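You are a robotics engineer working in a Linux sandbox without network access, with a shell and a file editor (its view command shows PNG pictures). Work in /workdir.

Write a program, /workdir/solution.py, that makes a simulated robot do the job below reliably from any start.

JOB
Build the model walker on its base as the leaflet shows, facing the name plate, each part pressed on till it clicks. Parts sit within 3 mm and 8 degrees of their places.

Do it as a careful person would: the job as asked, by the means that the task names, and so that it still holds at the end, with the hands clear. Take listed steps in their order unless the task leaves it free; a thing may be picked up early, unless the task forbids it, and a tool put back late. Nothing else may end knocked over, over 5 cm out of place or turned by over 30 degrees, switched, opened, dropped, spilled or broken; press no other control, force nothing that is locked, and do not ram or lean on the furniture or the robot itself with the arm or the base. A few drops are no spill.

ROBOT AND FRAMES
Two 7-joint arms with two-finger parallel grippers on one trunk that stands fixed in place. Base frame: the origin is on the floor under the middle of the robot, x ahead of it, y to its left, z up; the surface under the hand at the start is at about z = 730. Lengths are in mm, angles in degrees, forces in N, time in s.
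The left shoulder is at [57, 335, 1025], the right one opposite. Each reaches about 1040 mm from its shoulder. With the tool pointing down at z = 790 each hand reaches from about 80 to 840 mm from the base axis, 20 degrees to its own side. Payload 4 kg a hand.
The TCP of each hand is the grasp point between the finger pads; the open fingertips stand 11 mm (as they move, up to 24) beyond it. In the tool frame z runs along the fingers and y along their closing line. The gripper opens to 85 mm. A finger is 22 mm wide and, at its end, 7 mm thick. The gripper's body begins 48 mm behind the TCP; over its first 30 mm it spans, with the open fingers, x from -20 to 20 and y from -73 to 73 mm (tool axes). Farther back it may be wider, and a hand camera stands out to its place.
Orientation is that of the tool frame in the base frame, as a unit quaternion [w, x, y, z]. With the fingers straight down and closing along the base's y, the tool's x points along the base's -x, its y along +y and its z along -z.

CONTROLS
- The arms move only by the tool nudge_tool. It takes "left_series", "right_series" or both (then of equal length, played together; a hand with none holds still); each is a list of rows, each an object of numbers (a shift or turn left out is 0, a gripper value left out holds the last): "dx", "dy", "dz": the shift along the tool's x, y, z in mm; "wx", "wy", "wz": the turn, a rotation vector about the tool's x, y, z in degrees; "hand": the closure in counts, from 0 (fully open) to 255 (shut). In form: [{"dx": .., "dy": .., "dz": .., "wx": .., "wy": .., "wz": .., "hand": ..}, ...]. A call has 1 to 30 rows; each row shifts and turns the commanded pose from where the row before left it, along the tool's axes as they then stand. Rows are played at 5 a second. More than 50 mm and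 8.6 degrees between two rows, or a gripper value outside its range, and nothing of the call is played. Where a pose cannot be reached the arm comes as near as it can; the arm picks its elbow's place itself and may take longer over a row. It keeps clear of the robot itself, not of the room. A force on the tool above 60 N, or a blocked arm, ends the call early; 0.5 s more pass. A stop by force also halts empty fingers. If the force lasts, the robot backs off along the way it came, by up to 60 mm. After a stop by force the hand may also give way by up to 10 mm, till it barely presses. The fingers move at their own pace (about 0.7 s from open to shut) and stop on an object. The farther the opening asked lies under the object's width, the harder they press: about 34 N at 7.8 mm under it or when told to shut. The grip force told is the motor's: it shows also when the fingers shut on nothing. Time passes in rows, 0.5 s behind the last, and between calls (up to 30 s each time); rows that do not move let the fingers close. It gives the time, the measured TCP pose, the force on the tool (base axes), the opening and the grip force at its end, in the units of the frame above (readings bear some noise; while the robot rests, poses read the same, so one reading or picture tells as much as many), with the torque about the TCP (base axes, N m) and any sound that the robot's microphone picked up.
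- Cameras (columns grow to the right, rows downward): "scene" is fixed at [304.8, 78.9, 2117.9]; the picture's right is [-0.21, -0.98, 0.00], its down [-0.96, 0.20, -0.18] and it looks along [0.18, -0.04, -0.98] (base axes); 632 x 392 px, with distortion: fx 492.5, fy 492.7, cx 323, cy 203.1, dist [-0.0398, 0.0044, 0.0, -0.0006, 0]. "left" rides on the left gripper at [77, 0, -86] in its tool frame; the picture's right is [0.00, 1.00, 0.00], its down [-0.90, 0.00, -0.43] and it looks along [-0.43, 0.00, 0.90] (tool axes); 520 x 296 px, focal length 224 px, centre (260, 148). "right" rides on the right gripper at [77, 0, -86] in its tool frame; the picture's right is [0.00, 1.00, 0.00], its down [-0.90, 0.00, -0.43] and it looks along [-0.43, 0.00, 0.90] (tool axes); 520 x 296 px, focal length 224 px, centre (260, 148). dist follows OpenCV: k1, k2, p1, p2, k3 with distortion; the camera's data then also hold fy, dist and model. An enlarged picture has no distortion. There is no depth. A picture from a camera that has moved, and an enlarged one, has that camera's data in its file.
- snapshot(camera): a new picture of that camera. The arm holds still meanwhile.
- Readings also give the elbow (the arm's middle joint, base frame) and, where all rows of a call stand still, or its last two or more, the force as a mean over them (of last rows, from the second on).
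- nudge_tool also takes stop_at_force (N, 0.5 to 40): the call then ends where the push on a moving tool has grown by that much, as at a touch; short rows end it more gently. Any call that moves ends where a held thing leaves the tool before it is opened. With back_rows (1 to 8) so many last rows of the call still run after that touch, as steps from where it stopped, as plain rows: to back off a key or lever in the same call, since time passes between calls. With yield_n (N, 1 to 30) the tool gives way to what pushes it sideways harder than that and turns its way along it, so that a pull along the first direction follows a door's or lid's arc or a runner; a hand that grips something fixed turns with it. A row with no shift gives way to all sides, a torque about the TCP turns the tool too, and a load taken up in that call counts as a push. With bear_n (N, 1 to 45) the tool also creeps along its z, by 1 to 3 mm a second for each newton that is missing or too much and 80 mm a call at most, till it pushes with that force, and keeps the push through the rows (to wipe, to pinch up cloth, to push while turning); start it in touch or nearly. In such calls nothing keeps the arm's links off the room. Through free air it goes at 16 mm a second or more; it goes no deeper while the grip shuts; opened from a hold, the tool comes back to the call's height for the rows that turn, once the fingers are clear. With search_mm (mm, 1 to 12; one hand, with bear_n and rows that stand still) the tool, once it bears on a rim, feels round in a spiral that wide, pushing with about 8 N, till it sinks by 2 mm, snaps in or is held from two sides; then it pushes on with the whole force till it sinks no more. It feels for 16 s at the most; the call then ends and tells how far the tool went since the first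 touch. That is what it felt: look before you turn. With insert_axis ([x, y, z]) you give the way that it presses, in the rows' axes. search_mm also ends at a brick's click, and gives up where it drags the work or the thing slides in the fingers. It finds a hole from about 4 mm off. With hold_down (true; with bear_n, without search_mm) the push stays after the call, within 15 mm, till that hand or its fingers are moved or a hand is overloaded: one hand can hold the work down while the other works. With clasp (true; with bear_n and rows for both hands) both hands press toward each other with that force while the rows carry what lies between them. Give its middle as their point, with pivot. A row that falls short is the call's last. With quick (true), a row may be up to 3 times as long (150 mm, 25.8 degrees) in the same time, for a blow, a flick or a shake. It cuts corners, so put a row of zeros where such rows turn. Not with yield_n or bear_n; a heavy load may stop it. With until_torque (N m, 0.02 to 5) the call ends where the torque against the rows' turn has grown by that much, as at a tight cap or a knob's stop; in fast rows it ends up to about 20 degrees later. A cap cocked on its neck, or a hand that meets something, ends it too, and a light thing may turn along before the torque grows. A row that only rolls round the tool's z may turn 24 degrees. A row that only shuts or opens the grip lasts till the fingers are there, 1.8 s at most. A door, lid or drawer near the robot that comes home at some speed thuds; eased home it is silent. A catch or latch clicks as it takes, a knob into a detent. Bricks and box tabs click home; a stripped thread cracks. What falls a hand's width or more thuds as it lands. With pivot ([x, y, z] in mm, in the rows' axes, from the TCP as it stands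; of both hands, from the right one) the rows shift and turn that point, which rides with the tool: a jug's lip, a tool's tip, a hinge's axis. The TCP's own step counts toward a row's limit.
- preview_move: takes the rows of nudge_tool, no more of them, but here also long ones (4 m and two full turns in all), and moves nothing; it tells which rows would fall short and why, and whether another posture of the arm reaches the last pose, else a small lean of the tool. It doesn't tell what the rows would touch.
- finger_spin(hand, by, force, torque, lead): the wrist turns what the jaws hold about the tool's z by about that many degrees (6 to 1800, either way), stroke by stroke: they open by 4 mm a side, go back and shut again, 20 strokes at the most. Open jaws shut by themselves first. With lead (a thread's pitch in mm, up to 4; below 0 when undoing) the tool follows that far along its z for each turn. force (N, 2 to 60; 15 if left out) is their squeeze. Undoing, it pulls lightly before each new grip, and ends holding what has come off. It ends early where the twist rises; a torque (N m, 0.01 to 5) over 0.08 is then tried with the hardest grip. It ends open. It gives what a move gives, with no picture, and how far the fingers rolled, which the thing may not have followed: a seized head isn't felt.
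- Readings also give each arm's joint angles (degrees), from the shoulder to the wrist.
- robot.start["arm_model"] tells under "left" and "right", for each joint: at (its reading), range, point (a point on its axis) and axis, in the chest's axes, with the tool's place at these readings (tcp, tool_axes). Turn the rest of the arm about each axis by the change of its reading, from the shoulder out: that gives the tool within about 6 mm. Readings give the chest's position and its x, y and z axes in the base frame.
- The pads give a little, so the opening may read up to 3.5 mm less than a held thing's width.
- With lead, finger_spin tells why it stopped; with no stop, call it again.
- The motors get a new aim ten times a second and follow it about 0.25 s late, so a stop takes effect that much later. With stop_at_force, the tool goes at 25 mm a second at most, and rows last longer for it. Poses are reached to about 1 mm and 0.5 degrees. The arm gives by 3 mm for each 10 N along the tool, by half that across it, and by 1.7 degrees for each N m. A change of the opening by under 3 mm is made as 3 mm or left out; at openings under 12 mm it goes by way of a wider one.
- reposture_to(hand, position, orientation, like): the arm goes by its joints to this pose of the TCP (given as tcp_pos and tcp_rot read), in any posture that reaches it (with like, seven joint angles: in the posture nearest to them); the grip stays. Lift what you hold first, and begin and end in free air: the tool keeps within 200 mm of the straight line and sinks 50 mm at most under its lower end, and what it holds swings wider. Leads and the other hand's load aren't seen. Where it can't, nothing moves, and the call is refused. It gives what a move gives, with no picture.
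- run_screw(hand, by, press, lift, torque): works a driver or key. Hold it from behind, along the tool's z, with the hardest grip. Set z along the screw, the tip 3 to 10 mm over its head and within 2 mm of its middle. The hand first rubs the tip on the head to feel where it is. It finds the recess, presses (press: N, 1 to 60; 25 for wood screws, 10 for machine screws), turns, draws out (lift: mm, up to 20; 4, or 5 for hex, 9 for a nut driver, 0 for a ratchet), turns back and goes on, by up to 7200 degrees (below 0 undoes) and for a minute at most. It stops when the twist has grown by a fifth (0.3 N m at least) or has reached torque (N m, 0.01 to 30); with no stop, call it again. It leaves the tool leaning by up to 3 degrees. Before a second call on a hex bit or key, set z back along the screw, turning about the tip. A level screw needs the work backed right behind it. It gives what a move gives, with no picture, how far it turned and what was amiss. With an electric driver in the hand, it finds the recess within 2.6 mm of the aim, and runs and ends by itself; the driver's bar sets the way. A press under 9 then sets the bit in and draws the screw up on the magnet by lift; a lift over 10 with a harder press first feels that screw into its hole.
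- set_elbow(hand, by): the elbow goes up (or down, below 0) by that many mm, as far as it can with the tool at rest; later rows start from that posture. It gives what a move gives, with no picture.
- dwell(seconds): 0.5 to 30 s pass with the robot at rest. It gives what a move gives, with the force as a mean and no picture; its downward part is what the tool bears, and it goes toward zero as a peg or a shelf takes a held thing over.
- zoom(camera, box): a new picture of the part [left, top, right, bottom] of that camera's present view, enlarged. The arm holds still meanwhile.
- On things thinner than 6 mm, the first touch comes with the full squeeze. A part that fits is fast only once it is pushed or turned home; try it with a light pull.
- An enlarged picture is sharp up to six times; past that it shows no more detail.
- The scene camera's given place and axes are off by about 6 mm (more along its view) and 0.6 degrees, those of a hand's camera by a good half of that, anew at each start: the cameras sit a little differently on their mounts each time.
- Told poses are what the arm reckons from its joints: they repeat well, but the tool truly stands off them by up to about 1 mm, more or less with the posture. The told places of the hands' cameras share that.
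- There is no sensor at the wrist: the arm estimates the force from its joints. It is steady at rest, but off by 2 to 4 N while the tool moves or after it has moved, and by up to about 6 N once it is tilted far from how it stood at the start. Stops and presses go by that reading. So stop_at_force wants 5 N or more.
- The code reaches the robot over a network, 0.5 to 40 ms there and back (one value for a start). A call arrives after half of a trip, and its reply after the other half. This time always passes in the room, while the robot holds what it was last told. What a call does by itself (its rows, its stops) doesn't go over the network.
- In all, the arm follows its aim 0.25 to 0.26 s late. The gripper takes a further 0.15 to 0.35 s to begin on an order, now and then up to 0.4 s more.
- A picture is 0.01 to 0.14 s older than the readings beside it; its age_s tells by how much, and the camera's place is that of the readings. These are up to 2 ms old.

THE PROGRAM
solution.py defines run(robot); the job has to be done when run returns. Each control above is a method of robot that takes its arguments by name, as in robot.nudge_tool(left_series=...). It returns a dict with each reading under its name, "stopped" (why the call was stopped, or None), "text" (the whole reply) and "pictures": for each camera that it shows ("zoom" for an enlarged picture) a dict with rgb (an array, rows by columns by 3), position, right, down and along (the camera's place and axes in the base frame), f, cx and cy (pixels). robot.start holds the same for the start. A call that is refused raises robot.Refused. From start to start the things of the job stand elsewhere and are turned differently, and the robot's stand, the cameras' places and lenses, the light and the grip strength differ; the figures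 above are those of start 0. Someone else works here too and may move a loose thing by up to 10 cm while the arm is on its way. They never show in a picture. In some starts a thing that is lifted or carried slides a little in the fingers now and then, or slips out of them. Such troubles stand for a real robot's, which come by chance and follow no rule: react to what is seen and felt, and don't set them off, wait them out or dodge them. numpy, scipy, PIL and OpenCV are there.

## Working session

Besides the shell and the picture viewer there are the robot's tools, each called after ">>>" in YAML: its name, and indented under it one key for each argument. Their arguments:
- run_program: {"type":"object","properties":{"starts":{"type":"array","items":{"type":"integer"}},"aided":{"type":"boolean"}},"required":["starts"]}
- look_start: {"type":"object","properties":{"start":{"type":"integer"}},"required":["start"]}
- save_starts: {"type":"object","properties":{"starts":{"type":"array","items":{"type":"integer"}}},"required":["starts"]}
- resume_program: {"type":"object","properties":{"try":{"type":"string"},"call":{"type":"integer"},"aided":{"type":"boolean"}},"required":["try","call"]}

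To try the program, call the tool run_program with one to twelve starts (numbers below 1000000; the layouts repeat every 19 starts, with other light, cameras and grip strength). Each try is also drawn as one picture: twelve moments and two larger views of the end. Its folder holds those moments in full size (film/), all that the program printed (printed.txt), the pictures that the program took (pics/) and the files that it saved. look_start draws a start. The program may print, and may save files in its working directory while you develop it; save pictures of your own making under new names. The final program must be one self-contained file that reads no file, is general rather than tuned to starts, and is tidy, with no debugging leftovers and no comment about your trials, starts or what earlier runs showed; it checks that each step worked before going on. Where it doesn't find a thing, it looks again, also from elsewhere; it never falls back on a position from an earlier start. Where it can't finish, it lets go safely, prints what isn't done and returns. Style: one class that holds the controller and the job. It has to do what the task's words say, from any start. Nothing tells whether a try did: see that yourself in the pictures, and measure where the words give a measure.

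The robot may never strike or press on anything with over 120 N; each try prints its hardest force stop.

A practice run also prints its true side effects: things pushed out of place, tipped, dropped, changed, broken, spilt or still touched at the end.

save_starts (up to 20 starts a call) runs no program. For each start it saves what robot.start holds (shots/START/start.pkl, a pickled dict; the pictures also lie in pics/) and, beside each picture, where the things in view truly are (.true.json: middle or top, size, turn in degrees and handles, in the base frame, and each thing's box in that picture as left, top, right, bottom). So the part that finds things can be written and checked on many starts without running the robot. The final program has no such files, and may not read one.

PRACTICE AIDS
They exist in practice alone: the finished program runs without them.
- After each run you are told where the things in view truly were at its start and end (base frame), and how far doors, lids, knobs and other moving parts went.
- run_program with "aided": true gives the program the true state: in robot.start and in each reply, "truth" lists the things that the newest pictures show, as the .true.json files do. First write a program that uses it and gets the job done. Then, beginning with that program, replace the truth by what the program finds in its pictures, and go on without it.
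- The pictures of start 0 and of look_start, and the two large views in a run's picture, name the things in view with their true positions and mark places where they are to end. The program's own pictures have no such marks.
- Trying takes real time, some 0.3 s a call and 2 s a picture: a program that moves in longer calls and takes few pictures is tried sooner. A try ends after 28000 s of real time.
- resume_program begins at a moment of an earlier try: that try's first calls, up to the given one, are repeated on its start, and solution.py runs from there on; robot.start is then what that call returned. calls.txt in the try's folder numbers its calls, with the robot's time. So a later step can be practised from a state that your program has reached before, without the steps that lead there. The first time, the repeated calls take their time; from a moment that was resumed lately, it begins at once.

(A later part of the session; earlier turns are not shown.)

```bash
cd /workdir/dev && cat src/c_motion.py
```

```text
# ---------------------------------------------------------------- hands, arms and the room

SIDE = {"left": 1, "right": -1}
SHOULDER, UPPER_ARM, FOREARM, WRIST = np.array([60.0, 330, 1025]), 421.0, 314.0, 310.0
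READY = np.array([-20.0, 24, -45, 95, 19, 69, 0])
PARKED = np.array([-60.0, 24, -55, 98, 21, 69, 100])
MAP_CORNER, MAP_SIZE = np.array([150, -700]), np.array([900, 1400])
LINE_OF_SIGHT = np.array([-0.62, 0, 0.785])
SLACK = 16.0


def fingertip(gap):
    """How far the fingertips stand beyond the TCP at this opening."""
    return np.sqrt(57.2 ** 2 - (gap / 2 - 5.4) ** 2) - 32.5


def finger_shape(gap):
    """The fingers and palm, as they hide things from the hand's camera."""
    tip, inner = fingertip(gap), gap / 2
    bodies = [box(FINGER, (-21, 21), (-30, 30), (-90, -47))]
    for side in (-1, 1):
        bodies += [box(FINGER, (-11.5, 11.5), (side * inner, side * (inner + 15)), (tip - 40, tip + 0.7)),
                   loft(FINGER, (tip - 38, 0, side * (inner + 15), 30, 35), (-85, 0, side * 40, 41, 72))]
    return Record(bodies=bodies)


def finger_points(width, gap):
    """Points round the room that the fingers take as they move between a thing's width and a wider gap."""
    points = []
    for back in np.r_[0, 0, 0, 0, 0, 3:39:3, 39:85:5]:
        half, outer = (11, 8) if back < 6 else (11, 15) if back < 39 else (15, 33) if back < 60 else (20, 40)
        ys = np.linspace(width / 2, gap / 2 + outer, 5 if back < 39 else 7)
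        points += [(x, side * y, fingertip(width) - back) for x in (-half, half) for side in (-1, 1) for y in ys]
    points += [(x, side * y, fingertip(width)) for x in (-6.6, -2.2, 2.2, 6.6) for side in (-1, 1)
               for y in np.linspace(width / 2, gap / 2 + 8, 5)]
    return np.unique(points, axis=0)


HAND_POINTS = skin_of([box(DARK, (-20, 20), (-74, 74), (-98, -62)), box(DARK, (-20, 20), (-22, 22), (-62, -48)),
                       box(DARK, (-60, 42), (-42, 42), (-145, -85)), box(DARK, (42, 100), (-16, 16), (-120, -82)),
                       box(DARK, (-48, 88), (-48, 48), (-180, -140)), box(DARK, (-48, 48), (-48, 48), (-360, -180))],
                      pitch=26)[0]


def chain_of(start, hand):
    """The arm's joints in the base frame, from the robot's own model of it."""
    model, chest = start["arm_model"][hand], frame(start["chest position"], np.transpose(start["chest axes"]))
    return Record(side=SIDE[hand], at=np.array(model["at"]), range=np.array(model["range"]),
                  points=apply(chest, model["point"]), axes=unit(model["axis"] @ chest[:3, :3].T),
                  tool=chest @ frame(model["tcp"], Rotation.from_matrix(np.transpose(model["tool_axes"])).as_matrix()))


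def posture(chain, joints):
    """The tool's pose at these joint angles, and a point on each joint and its axis."""
    turns = Rotation.from_rotvec(chain.axes * (joints - chain.at)[:, None], degrees=True).as_matrix()
    pose, points, axes = np.eye(4), np.empty((7, 3)), np.empty((7, 3))
    for i, (point, axis, rotation) in enumerate(zip(chain.points, chain.axes, turns)):
        points[i], axes[i] = pose[:3, :3] @ point + pose[:3, 3], pose[:3, :3] @ axis
        pose = pose @ frame(point - rotation @ point, rotation)
    return pose @ chain.tool, points, axes


def follow(chain, joints, poses, margin=4):
    """The joints after the arm has followed the poses by least motion, or None if it cannot do so with ease."""
    for goal in poses:
        before = joints
        for _ in range(6):
            tool, points, axes = posture(chain, joints)
            error = np.r_[(goal - tool)[:3, 3] / 300, Rotation.from_matrix(goal[:3, :3] @ tool[:3, :3].T).as_rotvec()]
            if norm(error) < 0.004:
                break
            jacobian = np.c_[np.cross(axes, tool[:3, 3] - points) / 300, axes].T
            joints = joints + np.degrees(jacobian.T @ np.linalg.solve(jacobian @ jacobian.T + 1e-5 * np.eye(6), error))
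        else:
            return None
        room = np.minimum(joints - chain.range[:, 0], chain.range[:, 1] - joints)
        elbow, wrist = points[3], points[5]
        if (room.min() < margin or room[3] < margin + 5 or abs(joints - before).max() > 28 or elbow[2] < TABLE + 260
                or wrist[0] < 170 or chain.side * wrist[1] < -330):
            return None
    return joints


def reach_cost(hand, tools, headroom):
    """How awkward the tool poses are for an arm that must also raise them by some headroom."""
    way = tools[:, :3, 2]
    wrist = tools[:, :3, 3] - WRIST * way + (0, 0, headroom)
    span = wrist - SHOULDER * (1, SIDE[hand], 1)
    length, ahead = norm(span, axis=1), unit(span)
    inward = np.minimum((FOREARM ** 2 - UPPER_ARM ** 2 + length ** 2) / (2 * length * FOREARM), 1)
    up = unit((0, 0, 1) - ahead * ahead[:, 2:])
    forearm = ahead * inward[:, None] - up * np.sqrt(np.maximum(1 - inward ** 2, 0))[:, None]
    bend = np.degrees(np.arccos(np.clip(dot(forearm, way), -1, 1)))
    cost = (np.maximum(length - 680, 0) / 35) ** 2 + (np.maximum(bend - 98, 0) / 12) ** 2
    cost += (np.maximum(400 - length, 0) / 80) ** 2 + (np.maximum(-SIDE[hand] * wrist[:, 1], 0) / 250) ** 2
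    fine = (length > 290) & (length < 730) & (bend < 114) & (wrist[:, 0] > 185) & (SIDE[hand] * wrist[:, 1] > -315)
    return np.where(fine, cost, np.inf)


def stamp(points, spread):
    """A height map, 1 mm to a cell, of the points, each widened by spread."""
    heights = np.full(MAP_SIZE, TABLE, np.float32)
    cells = np.clip(np.rint(points[:, :2] - MAP_CORNER).astype(int), 0, MAP_SIZE - 1)
    np.maximum.at(heights, tuple(cells.T), points[:, 2].astype(np.float32))
    return cv2.dilate(heights, cv2.getStructuringElement(cv2.MORPH_ELLIPSE, (2 * spread + 1,) * 2))


def clearance(heights, poses, points):
    """For each pose, how far the points that ride with it stay above a height map."""
    placed = apply(poses.astype(np.float32), points.astype(np.float32))
    cells = np.clip((placed[..., :2] - (MAP_CORNER - 0.5).astype(np.float32)).astype(int), 0, MAP_SIZE - 1)
    return (placed[..., 2] - heights[cells[..., 0], cells[..., 1]]).min(-1)


def surroundings(points, leaflet, spare):
    """A height map of what may stand round the kit: leaflets behind it and other work on both sides.

    Where nothing is known, things are taken to begin that spare distance from the kit's outermost points.
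    """
    xs, ys = [np.arange(size) + corner for size, corner in zip(MAP_SIZE, MAP_CORNER)]
    rim = points[ConvexHull(points[:, :2]).vertices]
    beside = abs(ys[:, None] - rim[:, 1])
    back = (rim[:, 0] + spare - 0.1 * beside).max(1)
    if leaflet:
        foot = np.maximum(leaflet.x + leaflet.slope * (ys - leaflet.span.mean()), (rim[:, 0] + 5 - beside / 2).max(1))
        back = np.where(abs(ys - leaflet.span.mean()) < np.ptp(leaflet.span) / 2 + 70, foot, back)
    aside = np.maximum(rim[:, 1].min() - ys, ys - rim[:, 1].max()) - spare
    return (TABLE + np.maximum(np.clip((xs[:, None] - back) * 2, 0, 290),
                               np.clip((aside - 20) * 1.2, 0, 125))).astype(np.float32)


def routes(start, goal, heights, points):
    """Ways from one tool pose to another that rise over all that is between, one for each sense of rolling."""
    lean = untwist(swing(start[:3, 2], goal[:3, 2]))
    least = untwist(inv(twist(lean) @ start) @ goal)[5]
    for roll in (least, least - 360 * np.sign(least)):
        count = int(max(norm((goal - start)[:3, 3]) / 28, np.hypot(norm(lean), roll) / 8)) + 2
        shares = np.linspace(0, 1, count)
        poses = np.array([twist(lean * share) @ start @ turn("z", roll * share) for share in shares])
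        poses[:, :3, 3] = start[:3, 3] + np.outer(shares, (goal - start)[:3, 3])
        needed = poses[:, 2, 3] + np.maximum(14 - clearance(heights, poses, points), 0)
        poses[:, 2, 3] = np.minimum(np.maximum.accumulate(needed), np.maximum.accumulate(needed[::-1])[::-1])
        stops = [start, *poses, goal]
        yield [pose for a, b in zip(stops, stops[1:]) if norm(a - b) > 1e-3 for pose in line(a, b, 45, 8.5)]


def grips_of(piece):
    """All sound ways to hold a part: the tool's pose in the part's frame, by direction and depth of reach."""
    grips = []
    sideways, deep = [a.ravel() for a in np.meshgrid(np.arange(-12, 12.1), np.r_[-5:12, 12:25:2])]
    for axis, middle, width in piece.pinches:
        for angle in range(0, 360, 15):
            axes = frame(middle) @ turn("z", 90 * (axis == "x")) @ turn("y", angle)
            x, y, z = apply(inv(axes), piece.shell).T
            on_face = abs(abs(y) - width / 2) < 0.35
            proud = abs(y) > width / 2 + 0.45
            under = (abs(x[on_face] - sideways[:, None]) < 11) & (z[on_face] < deep[:, None])
            area = np.minimum((under & (y[on_face] > 0)).sum(1), (under & (y[on_face] < 0)).sum(1))
            blocked = ((abs(x[proud] - sideways[:, None]) < 12) & (z[proud] < deep[:, None] + 1)).any(1)
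            depth = deep - z[abs(x) < 35].min()
            good = np.nonzero((area > 25) & ~blocked & (depth < 58))[0]
            if len(good):
                tools = np.array([axes @ shift(sideways[i], 0, deep[i] - fingertip(width)) for i in good])
                cost = 60 / np.minimum(area[good], 300) + (sideways[good] / 14) ** 2 + (deep[good] / 40) ** 2
                grips.append(Record(tools=tools, costs=cost, depths=depth[good], width=width))
    return grips
```

```bash
cd /workdir/dev && cat src/d_job.py
```

```text
# ---------------------------------------------------------------- the job

class WalkerBuilder:
    """Finds the kit's parts and presses them together. A step that goes wrong raises RuntimeError."""

    def __init__(self, robot):
        self.robot, self.reading = robot, robot.start
        self.parts = kit()
        self.built = ["base"]
        self.shapes = {"walker": joined([self.parts["base"]]), **self.parts}
        self.poses = {}
        self.chains = {hand: chain_of(robot.start, hand) for hand in HANDS}
        self.aims = {hand: self.tool(hand) for hand in HANDS}
        self.cameras = {name: Record(first=picture, gains=white_balance(picture["rgb"]), correction=np.eye(4))
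                        for name, picture in robot.start["pictures"].items()}
        for hand in HANDS:
            self.cameras[hand].mount = inv(self.tool(hand)) @ camera_pose(self.cameras[hand].first)
        self.hand = None
        self.held = None
        self.clicks = 0
        self.pops = 0
        self.last_seen = {}
        self.bad_grips = []
        self.rooms = self.bounds = None
        self.bold = False

    def say(self, text):
        print(f"{self.reading['time_s']:6.1f} s  {text}")

    # ------------------------------------------------------------ moving

    def tool(self, hand=None):
        w, *xyz = self.reading[f"{hand or self.hand}_tcp_rot"]
        return frame(self.reading[f"{hand or self.hand}_tcp_pos"], Rotation.from_quat([*xyz, w]).as_matrix())

    def joints(self, hand=None):
        return np.array(self.reading[f"{hand or self.hand}_joint angles"])

    def gap(self):
        return self.reading[f"{self.hand}_finger_gap"]

    def lift_force(self):
        return self.reading[f"{self.hand}_wrist_force"][2]

    def rows(self, poses):
        steps = [untwist(inv(a) @ b) for a, b in zip([self.aims[self.hand], *poses], poses)]
        return [dict(zip(("dx", "dy", "dz", "wx", "wy", "wz"), map(float, step))) for step in steps]

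    def nudge(self, rows, **options):
        self.reading = self.robot.nudge_tool(**{f"{self.hand}_series": rows}, **options)
        self.clicks += "snap" in self.reading.get("heard", "")
        self.pops += "pop" in self.reading.get("heard", "")
        if self.reading.get("heard", "snap") != "snap": self.say(f"heard {self.reading['heard']!r}")  #DEV
        if self.reading["stopped"]:
            self.aims[self.hand] = self.tool()
        if self.held and self.gap() < 0.5 * self.held.width:
            name, self.held = self.held.name, None
            self.lose(name, self.tool()[:3, 3])
            raise RuntimeError(f"the {name} slipped out of the fingers")
        return self.reading["stopped"]

    def play(self, poses, **options):
        """Take the working hand through the poses."""
        for first in range(0, len(poses), 30):
            batch = poses[first:first + 30]
            stopped = self.nudge(self.rows(batch), **options)
            if stopped:
                raise RuntimeError(f"the move was {stopped}")
            self.aims[self.hand] = batch[-1]

    def slide(self, goal, stride=20.0, **options):
        self.play(line(self.aims[self.hand], goal, stride), **options)

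    def set_gap(self, gap):
        self.nudge([{"hand": int(np.clip((85.2 - gap) * 3, 0, 255))}])

    def reachable(self, poses):
        """Ask the robot whether the hand could go through the poses."""
        poses = poses[::-1][::len(poses) // 30 + 1][::-1]
        try:
            reply = self.robot.preview_move(**{f"{self.hand}_series": self.rows(poses)})
        except self.robot.Refused:
            return True
        return "fall short" not in reply["text"]

    @staticmethod
    def ways(chain, joints, start, goal, ground, fingers, load=np.zeros((0, 3))):
        """The routes between two tool poses that an arm can follow, each with the joints at its end."""
        for poses in routes(start, goal, ground.wide, np.vstack([HAND_POINTS, fingers[::2], load])):
            after = follow(chain, joints, poses)
            if after is not None:
                yield poses, after

    def travel(self, goal):
        """Bring the working hand, with what it holds, over all things to a pose; tell whether there was a way."""
        load = apply(inv(self.held.tool), self.parts[self.held.name].shell[::12]) if self.held else np.zeros((0, 3))
        ground = self.ground(self.held.name if self.held else None)
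        for poses, _ in self.ways(self.chains[self.hand], self.joints(), self.aims[self.hand], goal, ground,
                                  finger_points(self.gap(), self.gap()), load):
            if not poses or self.reachable(poses):
                self.play(poses)
                if apart(self.tool(), goal)[0] > 6:
                    self.aims[self.hand] = self.tool()
                    raise RuntimeError("the hand fell short of its pose")
                return True
        return False

    def rise(self):
        """Draw the working hand up and toward its shoulder, well over all things on the table."""
        self.aims[self.hand] = now = self.tool()
        if now[2, 3] < TABLE + 250:
            back = unit(SHOULDER[:2] * (1, SIDE[self.hand]) - now[:2, 3]) * np.clip(now[0, 3] - 450, 0, 120)
            goal = shift(*back, TABLE + 265 - now[2, 3]) @ now
            if not self.travel(goal):
                self.slide(shift(z=TABLE + 215 - now[2, 3]) @ now, 40)
                self.slide(goal, 40)

    def assume(self, joints):
        """Raise the working hand and put its arm into a known posture."""
        self.rise()
        pose = posture(self.chains[self.hand], joints)[0]
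        *xyz, w = Rotation.from_matrix(pose[:3, :3]).as_quat().tolist()
        try:
            self.reading = self.robot.reposture_to(hand=self.hand, position=pose[:3, 3].tolist(),
                                                   orientation=[w, *xyz], like=joints.tolist())
        except self.robot.Refused as refusal:
            raise RuntimeError(f"the arm cannot change its posture: {refusal}") from refusal
        self.aims[self.hand] = self.tool() if self.reading["stopped"] else pose

    def use(self, hand):
        """Make this the working hand, or none; the one that worked till now is parked."""
        if self.hand not in (None, hand):
            self.assume(np.r_[PARKED[:6], np.clip(self.joints()[6], -120, 120)])
        self.hand = hand

    def go(self, goal):
        """Bring the empty working hand to a pose, if need be by way of its ready posture."""
        if not self.travel(goal):
            self.assume(READY)
            if not self.travel(goal):
                raise RuntimeError("the hand finds no way to its pose")

    # ------------------------------------------------------------ looking

    def zoom(self, name, low, high):
        camera = self.cameras[name]
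        size = np.array(camera.first["rgb"].shape[1::-1])
        half = size * np.clip(((high - low) / size).max(), 1 / 6, 1) / 2
        middle = np.clip((low + high) / 2, half, size - half)
        reply = self.robot.zoom(camera=name, box=np.rint(np.r_[middle - half, middle + half]).astype(int).tolist())
        return reply["pictures"]["zoom"]

    def pixels_of(self, name, pose, points):
        first = self.cameras[name].first
        return project(Record(pose=pose, f=first["f"], middle=np.array([first["cx"], first["cy"]])), points)

    def look(self, points=None, margin=10.0):
        """A view from the working hand: of the room round the points, or else as wide as it can be."""
        camera = self.cameras[self.hand]
        if points is None:
            picture = self.robot.snapshot(camera=self.hand)["pictures"][self.hand]
        else:
            around = (points[:, None] + margin * np.r_[np.eye(3), -np.eye(3)]).reshape(-1, 3)
            pixels = self.pixels_of(self.hand, self.tool() @ camera.mount, around)
            picture = self.zoom(self.hand, pixels.min(0), pixels.max(0))
        view = develop(picture, camera)
        view.picture, view.tool = picture, camera_pose(picture) @ inv(camera.mount)
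        view.hiding = [(finger_shape(self.gap()), view.tool)]
        return view

    def overview(self, low, high):
        """Enlarged views from the scene camera that cover the table between two corners."""
        camera = self.cameras["scene"]
        size = np.array(camera.first["rgb"].shape[1::-1])
        table = level_grid(low, ((high - low) / 10).astype(int) + 1, TABLE + 15, 10).reshape(-1, 3)
        pixels = np.clip(self.pixels_of("scene", camera_pose(camera.first) @ camera.correction, table), 0, size - 1)
        tile, corner = size / 3, pixels.min(0)
        tiles = np.unique(((pixels - corner) // (tile - 4)), axis=0) * (tile - 4) + corner - 2
        return [develop(self.zoom("scene", at, at + tile), camera) for at in tiles]

    def others(self, name):
        """Shape and pose of every known thing but one."""
        poses = {**self.poses, self.held.name: self.held_pose()} if self.held else self.poses
        return [(self.shapes[other], pose) for other, pose in poses.items() if other != name]

    def lose(self, name, spot):
        self.poses.pop(name, None)
        self.last_seen[name] = spot

    def judge(self, view, name, pose, spread, axes=np.eye(4), others=None, reaches=(4, 2, 1)):
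        """Fit a thing to a view: its pose, and a score that is over 1 where colours and edges agree with it."""
        others = self.others(name) if others is None else others
        pose, agree = fit([view], self.shapes[name], pose, spread, axes, others, reaches)
        return Record(pose=pose, score=overlap(view, self.shapes[name], pose, others) + 0.6 * agree)

    def levelled(self, name, pose):
        """The pose laid exactly on the table, or None if it is no way for the thing to lie there."""
        shape = self.shapes[name]
        rest = max(shape.rests, key=lambda rest: rest[2, :3] @ pose[2, :3])
        turned = pose[:3, :3] @ rest[:3, :3].T
        yaw = np.degrees(np.arctan2(turned[1, 0] - turned[0, 1], turned[0, 0] + turned[1, 1]))
        level = turn("z", yaw) @ rest
        level = shift(*(apply(pose, shape.centre) - apply(level, shape.centre))[:2], TABLE) @ level
        distance, angle = apart(level, pose, shape.centre)
        return level if distance < 3 and angle < 5 else None

    def find_near(self, view, name, radius):
        """The best fit of a thing that lies as it was last seen, but may be shifted and turned on the table."""
        shape, level = self.shapes[name], self.levelled(name, self.poses[name])
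        pose, spread = (self.poses[name], ANYHOW) if level is None else (level, ON_TABLE)
        spot = apply(pose, shape.centre)[:2]
        found = search([view], shape, [shift(*-spot, -TABLE) @ pose], spot, radius)
        guesses = [pose] + [guess for score, guess in found[:4] if score > found[0][0] - 0.15]
        return max((self.judge(view, name, guess, spread) for guess in guesses), key=lambda result: result.score)

    def survey(self):
        """Find the base, the parts and the leaflet in the scene camera's pictures."""
        low, high = np.array([330.0, -420]), np.array([880.0, 420])
        views = self.overview(low, high + (100, 0))
        patches = blobs(views, low, high, (1, 1, 1, 0))
        self.poses = {}
        for laid_out in (True, False):
            offers = []
            for name, piece in self.parts.items():
                for spot, area in patches:
                    if name not in self.poses and (area > 6000) == (name == "base"):
                        found = search(views, piece, piece.rests[:1] if laid_out else piece.rests, spot, 14)
                        offers += [(score, name, pose) for score, pose in found[:1] if score > 0.72]
            for _, name, pose in sorted(offers, key=lambda offer: (offer[1] == "head", -offer[0])):
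                spot = apply(pose, self.parts[name].centre)
                gaps = [norm((apply(at, shape.shell) - spot)[:, :2], axis=1).min() for shape, at in self.others(name)]
                if name not in self.poses and min(gaps, default=np.inf) > 6:
                    self.poses[name] = pose
        if "base" not in self.poses:
            raise RuntimeError("the base is not to be seen")
        self.poses["walker"] = self.poses.pop("base")
        self.mark_room(views)
        return views

    def mark_room(self, views):
        """Map what stands round the kit, once cautiously and once boldly."""
        points = np.vstack([apply(pose, shape.corners) for shape, pose in self.others(None)])
        leaflet = leaflet_foot(views, self.others(None))
        self.say(f"leaflet {leaflet}")  #DEV
        self.rooms = [surroundings(points, leaflet, spare) for spare in (5, 50)]
        self.bounds = points.min(0)[:2], points.max(0)[:2]

    def find_anywhere(self, views, name, low, high):
        """The best fit of a thing that may lie any way up between two corners, on the table or on the base."""
        shape, found = self.shapes[name], []
        masked = [without(view, self.others(name)) for view in views]
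        for spot, area in blobs(masked, low, high, (0, 1, 0, 0) if name == "walker" else (1, 0, 1, 1)):
            places = [(TABLE, ON_TABLE)]
            if name != "walker" and norm(spot - self.poses["walker"][:2, 3]) < 85:
                places += [(TABLE + 7, ANYHOW), (TABLE + 14, ANYHOW)]
            for floor, spread in places:
                found += [(score, guess, spread)
                          for score, guess in search(masked, shape, shape.rests, spot, 12 + np.sqrt(area) / 3, floor)]
        results = [Record(score=0.0)]
        for _, guess, spread in sorted(found, key=lambda item: -item[0])[:16]:
            spot = apply(guess, shape.centre)
            view = min(views, key=lambda view: abs(project(view, spot) / view.size - 0.5).max())
            results.append(self.judge(view, name, guess, spread))
        return max(results, key=lambda result: result.score)

    def relocate(self, name, spot):
        """Find a thing that is no longer where it was: from the hand over that spot, else from the scene camera."""
        self.say(f"looking for the {name}")
        best, spot = Record(score=0.0), np.r_[spot[:2], TABLE]
        for goal in self.viewpoints(spot, 170):
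            if best.score < SURE and self.travel(goal):
                self.robot.dwell(seconds=1)
                result = self.find_anywhere([self.look(spot[None], 130)], name, spot[:2] - 170, spot[:2] + 170)
                best = max(best, result, key=lambda result: result.score)
                self.say(f"  from the hand: {result.score:.2f}")  #DEV
        if best.score < LIKELY:
            hand = self.hand
            self.use(None)
            self.use(hand)
            low, high = self.bounds[0] - 130, self.bounds[1] + 130
            result = self.find_anywhere(self.overview(low, high), name, low, high)
            best = max(best, result, key=lambda result: result.score)
            self.say(f"  from the scene: {result.score:.2f}")  #DEV
        if best.score < 0.7:
            raise RuntimeError(f"the {name} is nowhere to be seen")
        self.poses[name] = best.pose
        self.say(f"  the {name} is at {apply(best.pose, self.shapes[name].centre).round()} up {best.pose[2, :3].round(2)}")  #DEV

    def viewpoints(self, target, distance, lean=None):
        """Tool poses that aim the working hand at a point from its shoulder's side, rolled to four sides."""
        toward = SHOULDER[:2] * (1, SIDE[self.hand]) - target[:2]
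        lean = np.clip((norm(toward) - 480) / 9, 0, 32) if lean is None else lean
        heading = np.degrees(np.arctan2(toward[1], toward[0]))
        return [frame(target) @ turn("z", heading) @ turn("y", lean - 180) @ shift(z=-distance) @ turn("z", roll)
                for roll in (180, 90, 0, -90)]

    def calibrate(self):
        """Measure the base from several sides, and with it how the working hand's camera sits and sees colours."""
        camera, base, views = self.cameras[self.hand], self.shapes["walker"], []
        self.set_gap(85)
        self.assume(READY)
        for goal in self.viewpoints(apply(self.poses["walker"], (0, 0, 14)), 105):
            if not self.travel(goal):
                continue
            if not views:
                camera.gains = white_balance(self.look().picture["rgb"])
            view = self.look(apply(self.poses["walker"], base.corners), 12 if views else 30)
            result = self.find_near(view, "walker", 12 if views else 36)
            if result.score < 0.9:
                raise RuntimeError("the base is not where it was seen")
            self.poses["walker"] = result.pose
            views.append(view)
        if len(views) < 3:
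            raise RuntimeError("the base cannot be seen from enough sides")
        pose = shift(*self.poses["walker"][:2, 3], TABLE) @ turn("z", untwist(self.poses["walker"])[5])
        pose, agree = fit(views, base, pose, (20, 20, 0.05, 0.05, 0.05, 20), reaches=(9, 5, 3, 1.5, 1),
                          mount=(4, 4, 4, 0.5, 0.5, 0.5))
        camera.correction = inv(camera_pose(views[0].picture)) @ views[0].pose
        self.poses["walker"] = pose
        soil = sample(views[0].rgb, project(views[0], apply(pose, level_grid((-36, -36), (25, 25), 14, 3))))
        soil = np.median(soil, (0, 1))
        camera.gains[1] *= 1 + np.clip((hue_of(soil) - SOIL_HUE) * (soil[0] - soil[2]) / soil[1], -0.05, 0.05)
        self.say(f"{self.hand} camera is off by {untwist(camera.correction).round(1)}, edges agree {agree:.2f}")  #DEV
        if agree < 0.35:
            camera.correction = np.eye(4)
            raise RuntimeError("the views of the base do not agree")

    # ------------------------------------------------------------ planning

    def ground(self, without):
        """Height maps of all but one thing: a close one for the fingers and a wide one for the rest of the hand."""
        walker = apply(self.poses["walker"], self.shapes["walker"].shell)
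        loose = [apply(pose, self.shapes[name].shell) for name, pose in self.poses.items()
                 if name not in ("walker", without)]
        close = np.max([self.rooms[self.bold], stamp(walker, 2),
                        stamp(np.vstack([walker[:1], *loose]), 2 if self.bold else 5)], 0)
        return Record(close=close, wide=cv2.dilate(close, np.ones((19, 19))))

    def free_spots(self, piece, ground):
        """Up to two places among the parts where one can be set down."""
        free = np.zeros(MAP_SIZE, np.uint8)
        (x0, y0), (x1, y1) = [(corner - MAP_CORNER).astype(int) for corner in self.bounds]
        free[x0:x1, y0:y1] = 1
        inside = cv2.distanceTransform(free, cv2.DIST_L2, 5)
        clear = cv2.distanceTransform((ground.close < TABLE + 1).astype(np.uint8), cv2.DIST_L2, 5)
        xs, ys = np.indices(MAP_SIZE) + MAP_CORNER[:, None, None]
        worth = np.minimum(clear, 90) - 0.1 * abs(xs - 540) - 0.04 * abs(ys)
        worth[(inside < piece.radius) | (clear < piece.radius + 5)] = -np.inf
        spots = []
        while len(spots) < 2 and np.isfinite(worth.max()):
            spots.append(np.unravel_index(worth.argmax(), worth.shape) + MAP_CORNER)
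            worth[np.hypot(xs - spots[-1][0], ys - spots[-1][1]) < 130] = -np.inf
        return spots

    @staticmethod
    def useful_grips(piece, stances, slack):
        """Of each direction of reach, the best grips that leave the fingers room in two of the stances."""
        grips = []
        for family in grips_of(piece):
            gap = min(family.width + slack, 85)
            fingers = finger_points(family.width, gap)
            costs = []
            for pose, heights in stances:
                tools = pose @ family.tools
                if tools[0, 2, 2] < -0.3:
                    room = clearance(heights, tools, fingers)
                    costs.append(np.where(room > 1.5, family.costs + (np.maximum(4 - room, 0) / 4) ** 2, np.inf))
            pairs = [a + b for i, a in enumerate(costs) for b in costs[i:]]
            for i in {pair.argmin() for pair in pairs if np.isfinite(pair.min())}:
                grips += [Record(tool=family.tools[i] @ turn("z", roll), cost=family.costs[i], width=family.width,
                                 gap=gap, fingers=fingers, standoff=family.depths[i] + 18) for roll in (0, 180)]
        return grips

    @staticmethod
    def place_costs(pose, grips, ground, seated):
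        """For each hand and grip, how awkward it is to hold the part at this pose."""
        tools = pose @ np.array([grip.tool for grip in grips])
        lean = np.degrees(np.arccos(np.clip(-tools[:, 2, 2], -1, 1)))
        gaze = np.degrees(np.arccos(np.clip(-tools[:, 2, :3] @ LINE_OF_SIGHT, -1, 1)))
        cost = (lean / 30) ** 2 + (gaze / 42) ** 4 if seated else (lean / 60) ** 2 + (gaze / 75) ** 4
        cost += np.array([grip.cost for grip in grips]) * (2 if seated else 0.5)
        costs = np.array([cost + reach_cost(hand, tools, 40 if seated else 25) for hand in HANDS])
        costs[:, lean > 72] = np.inf
        live = np.nonzero(np.isfinite(costs).any(0))[0]
        for i, room in zip(live, clearance(ground.wide, tools[live], HAND_POINTS)):
            if room < 8 or clearance(ground.close, tools[i], grips[i].fingers) < 1.4:
                costs[:, i] = np.inf
        return costs

    def waiting_pose(self, name, target, seated):
        """Where a carried part stops to be looked at, before it goes down to the target."""
        return shift(z=10) @ (target @ self.parts[name].hover if seated else shift(z=8) @ target)

    def rehearse(self, name, move, joints, start, ground, crowded):
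        """Whether an arm that starts so can fetch the part, bring it to the move's target and draw back."""
        chain, grip = self.chains[move.hand], move.grip
        grasp, release = move.source @ grip.tool, move.target @ grip.tool
        approach, retreat = [pose @ shift(z=-grip.standoff) for pose in (grasp, release)]
        waiting = self.waiting_pose(name, move.target, move.seated) @ grip.tool
        if clearance(ground.close, np.array(line(grasp, approach, 6) + line(release, retreat, 6)), grip.fingers).min() < 1:
            return False
        load = apply(inv(grip.tool), self.parts[name].shell[::12])
        for _, joints in self.ways(chain, joints, start, approach, crowded, grip.fingers):
            joints = follow(chain, joints, [grasp])
            if joints is not None:
                for _, joints in self.ways(chain, joints, grasp, waiting, ground, grip.fingers, load):
                    if follow(chain, joints, [shift(z=-6) @ release, release, retreat]) is not None:
                        return True
        return False

    def plan(self, name):
        """The next move for a part, with as wide margins as allow one."""
        for self.bold, any_rest in ((False, False), (False, True), (True, False), (True, True)):
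            moves = self.cheapest_moves(name, any_rest)
            if moves:
                moves[0].chain = moves  #DEV
                return moves[0]
        raise RuntimeError(f"there is no way to bring the {name} to its seat")

    def cheapest_moves(self, name, any_rest):
        """The cheapest chain of moves that takes a part to its seat, or None. Between moves it rests on the table."""
        piece, ground, crowded = self.parts[name], self.ground(name), self.ground(None)
        now, seat = self.poses[name], self.poses["walker"] @ piece.seat
        nearest = [max(piece.rests, key=lambda rest: rest[2, :3] @ up) for up in (now[2, :3], (0, 0, 1))]
        rests = [rest for rest in piece.rests if any(rest is other for other in nearest)
                 or any_rest and abs(rest[2, :3]).max() > 0.94]
        flat = np.full(MAP_SIZE, TABLE, np.float32)
        stances = [(now, ground.close), (seat, ground.close), *[(shift(500, 0, TABLE) @ rest, flat) for rest in rests]]
        grips = self.useful_grips(piece, stances, SLACK / 2 if self.bold else SLACK)
        for grip in grips:
            grip.cost += sum(1.5 for other, tool in self.bad_grips if other == name and apart(tool, grip.tool)[1] < 8)
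        places = [now, *[shift(*spot, TABLE) @ turn("z", yaw) @ rest for spot in self.free_spots(piece, ground)
                         for rest in rests for yaw in range(0, 360, 60 if any_rest else 30)], seat]
        costs = np.array([self.place_costs(pose, grips, ground, pose is seat) for pose in places], np.float32)
        turns = np.array([[apart(a, b)[1] for b in places] for a in places], np.float32)
        fares = 3 + turns / 300 + np.diag(np.full(len(places), np.inf))
        totals = costs[:, None] + costs[None] + fares[..., None, None].astype(np.float32)
        totals[0] += 0.6 * np.array([hand != self.hand for hand in HANDS])[:, None]
        tried = {}
        for _ in range(60):
            edges = totals.min((2, 3))
            remaining = np.r_[np.full(len(places) - 1, np.inf), 0]
            for _ in range(4):
                remaining[1:-1] = (edges + remaining).min(1)[1:-1]
            if not np.isfinite((edges[0] + remaining).min()):
                break
            at, moves = 0, []
            while at < len(places) - 1:
                to = (edges[at] + remaining).argmin()
                arm_number, grip_number = np.unravel_index(totals[at, to].argmin(), totals.shape[2:])
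                key = at, to, arm_number, grip_number
                move = Record(hand=HANDS[arm_number], grip=grips[grip_number], source=places[at], target=places[to],
                              seated=places[to] is seat, afresh=False)
                if key not in tried:
                    move.afresh = at > 0 or not self.rehearse(name, move, self.joints(move.hand),
                                                              self.aims[move.hand], ground, crowded)
                    tried[key] = move
                    if move.afresh and not self.rehearse(name, move, READY, posture(self.chains[move.hand], READY)[0],
                                                         ground, crowded):
                        totals[key] = np.inf
                        totals[at, :, arm_number, grip_number] += 0.5
                        totals[:, to, arm_number, grip_number] += 0.5
                        break
                moves.append(tried[key])
                at = to
            else:
                return moves
        return None
```

```bash
cd /workdir/dev && cat src/e_exec.py; cat mk.sh; cat rec.py
```

```text
    # ------------------------------------------------------------ handling

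    def settle(self, goal, point, **options):
        """Go straight to a pose, then take out what the arm's friction has left of the way at a point of the tool."""
        self.slide(goal, **options)
        for _ in range(2):
            miss = apply(goal, point) - apply(self.tool(), point)
            if norm(miss) > 0.8:
                self.play([shift(*np.clip(0.8 * miss, -2, 2)) @ self.aims[self.hand]])

    def fits(self, name, pose, tool, width):
        """Whether the working hand has room and reach to hold a part so."""
        goal, ground = pose @ tool, self.ground(name)
        return (clearance(ground.close, goal, finger_points(width, min(width + 8, 85))) > -0.5
                and clearance(ground.wide, goal, HAND_POINTS) > 0
                and follow(self.chains[self.hand], self.joints(), line(self.tool(), goal), 1) is not None)

    def fetch(self, name, move):
        """Take a part; tell whether it still lay as the move supposes."""
        piece, grip = self.parts[name], move.grip
        self.use(move.hand)
        if move.afresh:
            self.assume(READY)
        self.go(move.source @ grip.tool @ shift(z=-grip.standoff - 10))
        self.set_gap(grip.gap)
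        for glance in range(5):
            before, radius = self.poses[name], 9 if glance else 24
            result = self.find_near(self.look(apply(before, piece.corners), radius), name, radius)
            self.say(f"  sight {result.score:.2f} moved {np.round(apart(before, result.pose, piece.centre), 1)}")  #DEV
            if result.score < LIKELY:
                self.lose(name, apply(before, piece.centre))
                return False
            level = self.levelled(name, result.pose)
            self.poses[name] = pose = result.pose if level is None else level
            distance, angle = apart(move.source, pose, piece.centre)
            if distance > 20 or angle > 15 or not self.fits(name, pose, grip.tool, grip.width):
                return False
            if glance and max(apart(before, pose, piece.centre)) < 1.8:
                break
            self.slide(pose @ grip.tool @ shift(z=6 - grip.standoff))
        else:
            return False
        self.settle(pose @ grip.tool, (0, 0, fingertip(grip.width)), stride=6, stop_at_force=9)
        off = untwist(inv(pose @ grip.tool) @ self.tool())
        self.set_gap(0)
        self.say(f"  gap {self.gap()} of {grip.width}, force {self.reading[self.hand + '_gripper_force']} off {off.round(1)}")  #DEV
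        if abs(self.gap() - grip.width) > 4:
            self.set_gap(grip.gap)
            raise RuntimeError(f"the fingers did not close on the {name}")
        self.held = Record(name=name, width=grip.width, standoff=grip.standoff,
                           tool=grip.tool @ twist(off * (1, 0, 1, 0, 1, 0)))
        return True

    def held_pose(self):
        return self.tool() @ inv(self.held.tool)

    def carry(self, target, seated):
        if not self.travel(self.waiting_pose(self.held.name, target, seated) @ self.held.tool):
            raise RuntimeError(f"there is no way to carry the {self.held.name}")

    def let_go(self):
        held, self.held = self.held, None
        self.set_gap(held.width + (8 if self.bold else 12))
        self.slide(self.aims[self.hand] @ shift(z=-held.standoff), 15)

    def see_held(self, view):
        """Measure how the part now sits between the fingers."""
        held, piece = self.held, self.parts[self.held.name]
        guess = view.tool @ inv(held.tool)
        result = self.judge(view, held.name, guess, IN_FINGERS, view.tool)
        if result.score < SURE + 0.1:
            pinch = view.tool @ shift(z=fingertip(held.width) - 8)
            guesses = [pinch @ shift(x, 0, z) @ turn("y", angle) @ inv(pinch) @ guess
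                       for x in (-7, 0, 7) for z in (-7, 0, 7) for angle in range(-40, 41, 10)]
            guesses.sort(key=lambda pose: -overlap(view, piece, pose, self.others(held.name)))
            result = max([result] + [self.judge(view, held.name, pose, IN_FINGERS, view.tool) for pose in guesses[:4]],
                         key=lambda result: result.score)
        self.say(f"  held {result.score:.2f} changed {untwist(inv(held.tool) @ inv(result.pose) @ view.tool).round(1)}")  #DEV
        if result.score < 0.8:
            raise RuntimeError(f"the {held.name} cannot be made out between the fingers")
        held.tool = inv(result.pose) @ view.tool

    def see_joint(self):
        """Measure the held part and the walker in one picture, so that the camera's own error drops out."""
        piece, walker = self.parts[self.held.name], self.poses["walker"]
        under = [apply(walker @ self.parts[name].seat, self.parts[name].corners) for name in piece.parents]
        view = self.look(np.vstack([apply(self.held_pose(), piece.corners), *under]), 8)
        self.see_held(view)
        level = self.levelled("walker", walker)
        result = self.judge(view, "walker", walker if level is None else level, ON_TABLE)
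        if result.score < SURE:
            result = max(result, self.find_near(view, "walker", 20), key=lambda result: result.score)
        self.say(f"  walker {result.score:.2f} changed {untwist(inv(walker) @ result.pose).round(1)}")  #DEV
        if result.score < LIKELY:
            self.relocate("walker", walker[:3, 3])
            raise RuntimeError("the walker was not where it had stood")
        self.poses["walker"] = result.pose
        return result.pose @ piece.seat

    def set_down(self, target):
        """Stand the held part on the table at the target."""
        held, piece = self.held, self.parts[self.held.name]
        self.carry(target, False)
        self.see_held(self.look(apply(self.held_pose(), piece.corners), 14))
        if not self.fits(held.name, target, held.tool, held.width):
            raise RuntimeError(f"the {held.name} has shifted too far in the fingers")
        self.slide(shift(z=4) @ target @ held.tool, 8, stop_at_force=9)
        foot = apply(inv(target @ held.tool), (*apply(target, piece.centre)[:2], TABLE))
        self.settle(shift(z=-0.3) @ target @ held.tool, foot, stride=2)
        self.poses[held.name] = target
        self.let_go()

    def lower(self, depth):
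        """Sink till the hand or what it holds touches something."""
        start = self.aims[self.hand]
        self.nudge(self.rows(line(start, shift(z=-depth) @ start, max(3, depth / 29))), stop_at_force=5)
        self.aims[self.hand] = self.tool()

    def put_aside(self):
        """Set the held part down on a free spot, whichever way up the grip allows."""
        held, piece = self.held, self.parts[self.held.name]
        ground, now = self.ground(held.name), self.held_pose()
        grip = Record(tool=held.tool, cost=0, fingers=finger_points(held.width, min(held.width + 12, 85)))
        spots = self.free_spots(piece, ground)
        places = [shift(*spot, TABLE) @ turn("z", yaw) @ rest for spot in spots
                  for rest in piece.rests if abs(rest[2, :3]).max() > 0.94 for yaw in range(0, 360, 45)]
        costs = [self.place_costs(shift(z=1.5) @ place, [grip], ground, False)[HANDS.index(self.hand), 0]
                 + apart(place, now)[1] / 90 - place[2, 2] for place in places]
        for i in np.argsort(costs)[:12]:
            if np.isfinite(costs[i]) and self.travel(shift(z=20) @ places[i] @ held.tool):
                break
        else:
            if spots:
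                self.travel(shift(*(spots[0] - apply(now, piece.centre)[:2])) @ self.tool())
        self.lower(apply(self.held_pose(), piece.corners)[:, 2].min() - TABLE + 5)
        self.poses[held.name] = self.held_pose()
        self.let_go()

    # ------------------------------------------------------------ pressing

    def push(self, piece, height, feel):
        """Press straight down from the given height over the seat; tell whether there was a click.

        Where the part sticks on the peg's tip, it is shifted round in small rings till it sinks.
        """
        clicks, pops, resting = self.clicks, self.pops, self.lift_force()
        heights, floor = [np.inf, np.inf, height], self.tool()[2, 3] - height
        probes = [turn("z", angle) @ (radius, 0, 0, 1) for radius, step in ((1.7, 60), (3.0, 45)) if feel
                  for angle in range(0, 360, step)]
        trace = ""  #DEV
        while self.clicks == clicks and self.pops == pops and heights[-1] > -4 and len(heights) < 32:
            force = self.lift_force() - resting
            if force > piece.most:
                break
            if probes and force > 5 and heights[-1] > piece.peg_height - 2.5 and heights[-3] - heights[-1] < 0.45:
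                middle = self.aims[self.hand]
                while probes and self.tool()[2, 3] - floor > heights[-1] - 0.8:
                    self.play([shift(*probes.pop(0)[:3]) @ middle])
                    trace += "~"  #DEV
                sunk = self.tool()[2, 3] - floor < heights[-1] - 0.8
                self.play([shift(*(self.tool() - middle)[:2, 3] * sunk) @ middle])
            else:
                self.play([shift(z=-2 if piece.most - force > 3 else -1) @ self.aims[self.hand]])
            heights.append(self.tool()[2, 3] - floor)
            trace += f" {heights[-1]:.1f}/{self.lift_force() - resting:.0f}"  #DEV
        self.say(f"  push{trace} {'CLICK' * (self.clicks > clicks)}")  #DEV
        self.slide(shift(z=0.5) @ self.tool(), 6)
        return self.clicks > clicks

    def press(self, seat):
        """Bring the held part exactly over its peg and push it on; tell whether it clicked home."""
        piece, bias = self.parts[self.held.name], np.zeros(3)
        for height in piece.peg_height + np.array([3.2, 2.2, 1.2]):
            self.slide(shift(*bias) @ shift(z=height) @ seat @ self.held.tool)
            bias += 0.7 * np.clip((seat - self.held_pose())[:3, 3] * (1, 1, 0), -1.5, 1.5)
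        return self.push(piece, (self.held_pose() - seat)[2, 3], True)

    def tamp(self, name):
        """Push with the shut fingertips on top of a part that stands on its peg; tell whether it clicked home."""
        piece = self.parts[name]
        crown, ground = apply(self.poses["walker"] @ piece.seat, piece.crown), self.ground(None)
        self.set_gap(0)
        for lean in (0, 12, 24):
            for goal in self.viewpoints(crown, fingertip(0), lean):
                if (clearance(ground.wide, goal, HAND_POINTS) > 3 and self.travel(shift(z=18) @ goal)):
                    clicked = self.push(piece, 18, False)
                    self.slide(shift(z=25) @ self.aims[self.hand])
                    return clicked
        return False

    def mount(self, name):
        """Press the held part onto the walker."""
        held, piece, pops = self.held, self.parts[name], self.pops
        for aside in ((0, 0), (0, 0), (1.5, 0), (-1.5, 0), (0, 1.5), (0, -1.5)):
            expected = self.poses["walker"] @ piece.seat
            self.carry(expected, True)
            seat = self.see_joint()
            if apart(seat, expected)[0] > 8:
                continue
            if not self.fits(name, seat, held.tool, held.width):
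                raise RuntimeError(f"the {name} has shifted too far in the fingers")
            self.slide(seat @ piece.hover @ held.tool, 10, stop_at_force=9)
            self.slide(shift(z=piece.peg_height + 4.5) @ seat @ held.tool, 5)
            clicked = self.press(self.see_joint() @ shift(*aside))
            if not clicked and self.pops == pops:
                before, seat = held.tool, self.see_joint()
                off = untwist(inv(seat) @ self.held_pose())
                self.say(f"  no click, off {off.round(1)}")  #DEV
                if norm(off[:2]) < 2 and off[2] < piece.peg_height - 3 and max(apart(before, held.tool)) > 2.5:
                    self.poses[name] = self.held_pose()
                    self.let_go()
                    if not self.tamp(name):
                        raise RuntimeError(f"the {name} stands on its peg but does not click")
                    return
            if clicked:
                self.let_go()
                return
            self.slide(shift(z=piece.peg_height + 7) @ self.aims[self.hand], 4)
            self.slide(self.waiting_pose(name, seat, True) @ held.tool, 8)
            if self.pops > pops:
                break
        raise RuntimeError(f"the {name} does not go onto its peg")

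    # ------------------------------------------------------------ the whole job

    def prepare(self):
        """Clear the scene camera's view, find the kit and calibrate the hands' cameras on the base."""
        for hand in HANDS:
            self.hand = hand
            self.use(None)
        scene = self.cameras["scene"]
        scene.correction = np.eye(4)
        views = self.survey()
        seen = self.poses["walker"][:2, 3]
        first = apply(self.poses.get("bent leg", np.eye(4)), self.parts["bent leg"].centre)
        for hand in sorted(HANDS, key=lambda hand: SIDE[hand] * first[1]):
            self.use(hand)
            self.calibrate()
        error = shift(*(self.poses["walker"][:2, 3] - seen))
        self.say(f"scene error {error[:2, 3].round(1)} found {list(self.poses)}")  #DEV
        scene.correction = inv(camera_pose(scene.first)) @ error @ camera_pose(scene.first)
        for view in views:
            view.pose = error @ view.pose
        self.poses = {name: pose if name == "walker" else error @ pose for name, pose in self.poses.items()}
        self.mark_room(views)

    def advance(self, name):
        """Make one move that brings a part nearer to its seat, or onto it."""
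        if name not in self.poses:
            self.relocate(name, self.last_seen.get(name, np.mean(self.bounds, 0)))
        move = self.plan(name)
        self.say(f"{name}{'!' * self.bold}: " + ", ".join(f"{m.hand} {np.degrees(np.arccos(-(m.source @ m.grip.tool)[2, 2] * .9999)):.0f}>{np.degrees(np.arccos(-(m.target @ m.grip.tool)[2, 2] * .9999)):.0f} w{m.grip.width}" for m in move.chain))  #DEV
        self.bad_grips.append((name, move.grip.tool))
        if not self.fetch(name, move):
            if apart(self.poses.get(name, np.eye(4)), move.source)[0] > 3:
                self.bad_grips.pop()
            return
        if move.seated:
            self.mount(name)
            self.poses.pop(name)
            self.built.append(name)
            self.shapes["walker"] = joined([self.parts[other] for other in self.built])
            self.say(f"the {name} has clicked home")
        else:
            self.set_down(move.target)
        self.bad_grips.pop()

    def free_hand(self):
        """After a mishap: put down what the hand holds, or draw it back from what it may touch."""
        if self.held:
            self.put_aside()
        elif self.hand and self.tool()[2, 3] < TABLE + 200:
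            self.aims[self.hand] = self.tool()
            self.slide(self.tool() @ shift(z=-30), 15)

    def attempt(self, step, *arguments):
        """Run a step and tell whether it went through; if not, free the hand for the next try."""
        try:
            step(*arguments)
            return True
        except (RuntimeError, self.robot.Refused) as mishap:
            self.say(f"trouble: {mishap}")
        for _ in range(2):
            try:
                self.free_hand()
                break
            except (RuntimeError, self.robot.Refused) as mishap:
                self.say(f"trouble: {mishap}")
        return False

    def build(self):
        if any(self.attempt(self.prepare) for _ in range(4)):
            for name in list(self.parts)[1:]:
                for _ in range(14):
                    if name not in self.built:
                        self.attempt(self.advance, name)
                if name not in self.built:
                    break
        self.attempt(self.use, None)
        missing = [name for name in self.parts if name not in self.built]
        self.say(f"not done: {', '.join(missing)}" if missing else "the walker is built")


def run(robot):
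    WalkerBuilder(robot).build()
#!/bin/sh
cd /workdir/dev
if [ "$1" = final ]; then cat src/[a-z]_*.py | grep -v '#DEV$' > ../solution.py; else cat src/[a-z]_*.py rec.py > ../solution.py; fi
python3 -m py_compile ../solution.py; rm -rf ../__pycache__; wc -l ../solution.py


import pickle as _pickle, traceback as _tb, time as _time
class _Rec:
    def __init__(s,r): s.r=r; s.start=r.start; s.Refused=r.Refused; s.f=open('log.pkl','wb'); _pickle.dump(r.start,s.f)
    def __getattr__(s,n):
        def call(**k):
            try: o=getattr(s.r,n)(**k)
            except s.Refused as e:
                _pickle.dump((n,k,str(e)),s.f); s.f.flush(); raise
            _pickle.dump((n,k,o),s.f); s.f.flush(); return o
        return call
def _say(self,text):
    t=f"{self.reading['time_s']:6.1f} s  {text}"
    open('say.txt','a').write(t+'\n')
    if str(text).startswith(('trouble','not done','the walker is','heard','looking')): print(t[:110])
WalkerBuilder.say=_say
_run=run
def run(robot):
    try: _run(_Rec(robot))
    except Exception: print(_tb.format_exc()[-900:])
_TN=dict(zip(['model base','bent model leg','straight model leg','model hip block','model torso','claw arm','lamp arm','model head'],['base','bent leg','straight leg','hip','torso','claw arm','lamp arm','head']))
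def _errors(things):
    K=kit(); T={_TN[t['name']]:t for t in things if t['name'] in _TN}; o=''
    if 'base' not in T: return 'no base'
    B=shift(*T['base']['centre'][:2],730)@turn('z',T['base']['yaw'])
    for n in list(K)[1:]:
        if n in T:
            V=np.vstack([b.corners for b in K[n].bodies]); e=apply(inv(B),T[n]['centre'])-apply(K[n].seat,(V.min(0)+V.max(0))/2)
            o+=f" {n[:4]} {e[0]:.1f},{e[1]:.1f},{e[2]:.1f}/{(T[n]['yaw']-T['base']['yaw']+180)%360-180:.0f}/{T[n]['tilt']:.0f}"
    return o
_run2=run
def run(robot):
    _run2(robot)
    if 'truth' in robot.start:
        t=robot.snapshot(camera='scene')['truth']; e=_errors(t if isinstance(t,list) else t['things']); print(e); open('say.txt','a').write('ERR'+e+'\n')
```

```bash
cd /workdir && ls; ls tries 2>/dev/null | tail -30; cat dev/replay.py dev/calls.py dev/evol.py dev/probe_peck.py
```

```text
dev
pics
runs
shots
solution.py
start0
exec(open('/workdir/dev/common.py').read())
class Refused(Exception): pass
class End(BaseException): pass
def load(run):
    d='/workdir/runs/%03d_start%s'%(int(run.split(':')[0]),run.split(':')[1]); f=open(d+'/log.pkl','rb'); L=[]
    try:
        while True: L.append(pickle.load(f))
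    except (EOFError,pickle.UnpicklingError): pass
    return d,L[0],L[1:]
class Replay:
    Refused=Refused
    def __init__(s,run,upto=None): s.dir,s.start,s.log=load(run); s.i=0; s.upto=upto or len(s.log)
    def __getattr__(s,n):
        def call(**k):
            if s.i>=s.upto: raise End('end')
            m,kk,o=s.log[s.i]
            if m!=n: raise End(f'diverged at {s.i}: {n} vs {m}')
            s.i+=1
            if isinstance(o,str): raise Refused(o)
            return o
        return call
def replay(run,upto=None,cls=None):
    r=Replay(run,upto); b=(cls or WalkerBuilder)(r)
    try: b.build()
    except End as e: print(e)
    return b
if __name__=='__main__' and len(sys.argv)>1 and sys.argv[0].endswith('replay.py'): replay(sys.argv[1])
exec(open('/workdir/dev/replay.py').read())
d,st,L=load(sys.argv[1]); t0,t1=float(sys.argv[2]),float(sys.argv[3]); t=0; pics=[]
for i,(n,k,o) in enumerate(L):
    if isinstance(o,dict) and 'time_s' in o: t=o['time_s']
    if t0<=t<=t1 and n!='preview_move':
        h='left' if 'left_series' in k or k.get('hand')=='left' else 'right'
        if isinstance(o,str): print(i+1,n,o[:100]); continue
        if n in('zoom','snapshot'):
            print(i+1,n,k); pics.append(list(o['pictures'].values())[0]['rgb'][...,::-1]); continue
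        print(i+1,t,n[:5],h[0],len(k.get(h+'_series',[])),{a:b for a,b in k.items() if 'series' not in a and a not in('insert_axis','position','orientation','like','hand')} or '',o[h+'_tcp_pos'],o[h+'_wrist_force'],o[h+'_moment'],o[h+'_finger_gap'],o.get('heard',''),(o['stopped'] or '')[:200])
if pics: tiles([(255*(p/255.)**.75).astype('u1') for p in pics],'/workdir/dev/o.png',2)
exec(open('/workdir/dev/replay.py').read())
exec('_TN='+open('/workdir/dev/rec.py').read().split('_TN=')[1].split('_run2')[0])
d,st,L=load(sys.argv[1]); t=0; last=''
for i,(n,k,o) in enumerate(L):
    if isinstance(o,str): continue
    t=o.get('time_s',t)
    if o.get('heard'): print(i+1,t,o['heard'])
    if 'truth' in o and n=='zoom':
        th=[x for x in o['truth'] if x['name']=='model base' or (x['centre'][2]>775)]
        e=_errors(th); b=[x for x in th if x['name']=='model base']
        if b and e and e!=last: print(i+1,t,b[0]['centre'][:2],b[0]['yaw'],e); last=e
def run(robot):
    b=WalkerBuilder.__new__(WalkerBuilder); b.robot=robot; b.reading=robot.start; b.hand='left'; b.aims={'left':b.tool()}; b.held=None; b.clicks=0; b.pops=0
    mid=b.tool(); rng=np.random.default_rng(1); out=[]
    pts=[(0,0)]+[(r*np.cos(a),r*np.sin(a)) for r,n in ((1,6),(2,10),(3,12)) for a in np.arange(n)*2*np.pi/n]
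    for x,y in pts:
        a=b.aims['left']; up=shift(z=mid[2,3]+2-a[2,3])@a; top=shift(x,y,2)@mid
        b.play([up,up,top,top,shift(z=-2)@top,shift(z=-4)@top]); air=(b.tool()-b.aims['left'])[:3,3]; f0=b.lift_force()
        b.play([shift(z=-7)@top,shift(z=-10)@top]); t=(b.tool()-mid)[:3,3]
        print(f'{x:.1f},{y:.1f} air {air[0]:.1f},{air[1]:.1f},{air[2]:.1f} end {t[0]:.1f},{t[1]:.1f},{t[2]:.1f} f {b.lift_force()-f0:.0f}')
```

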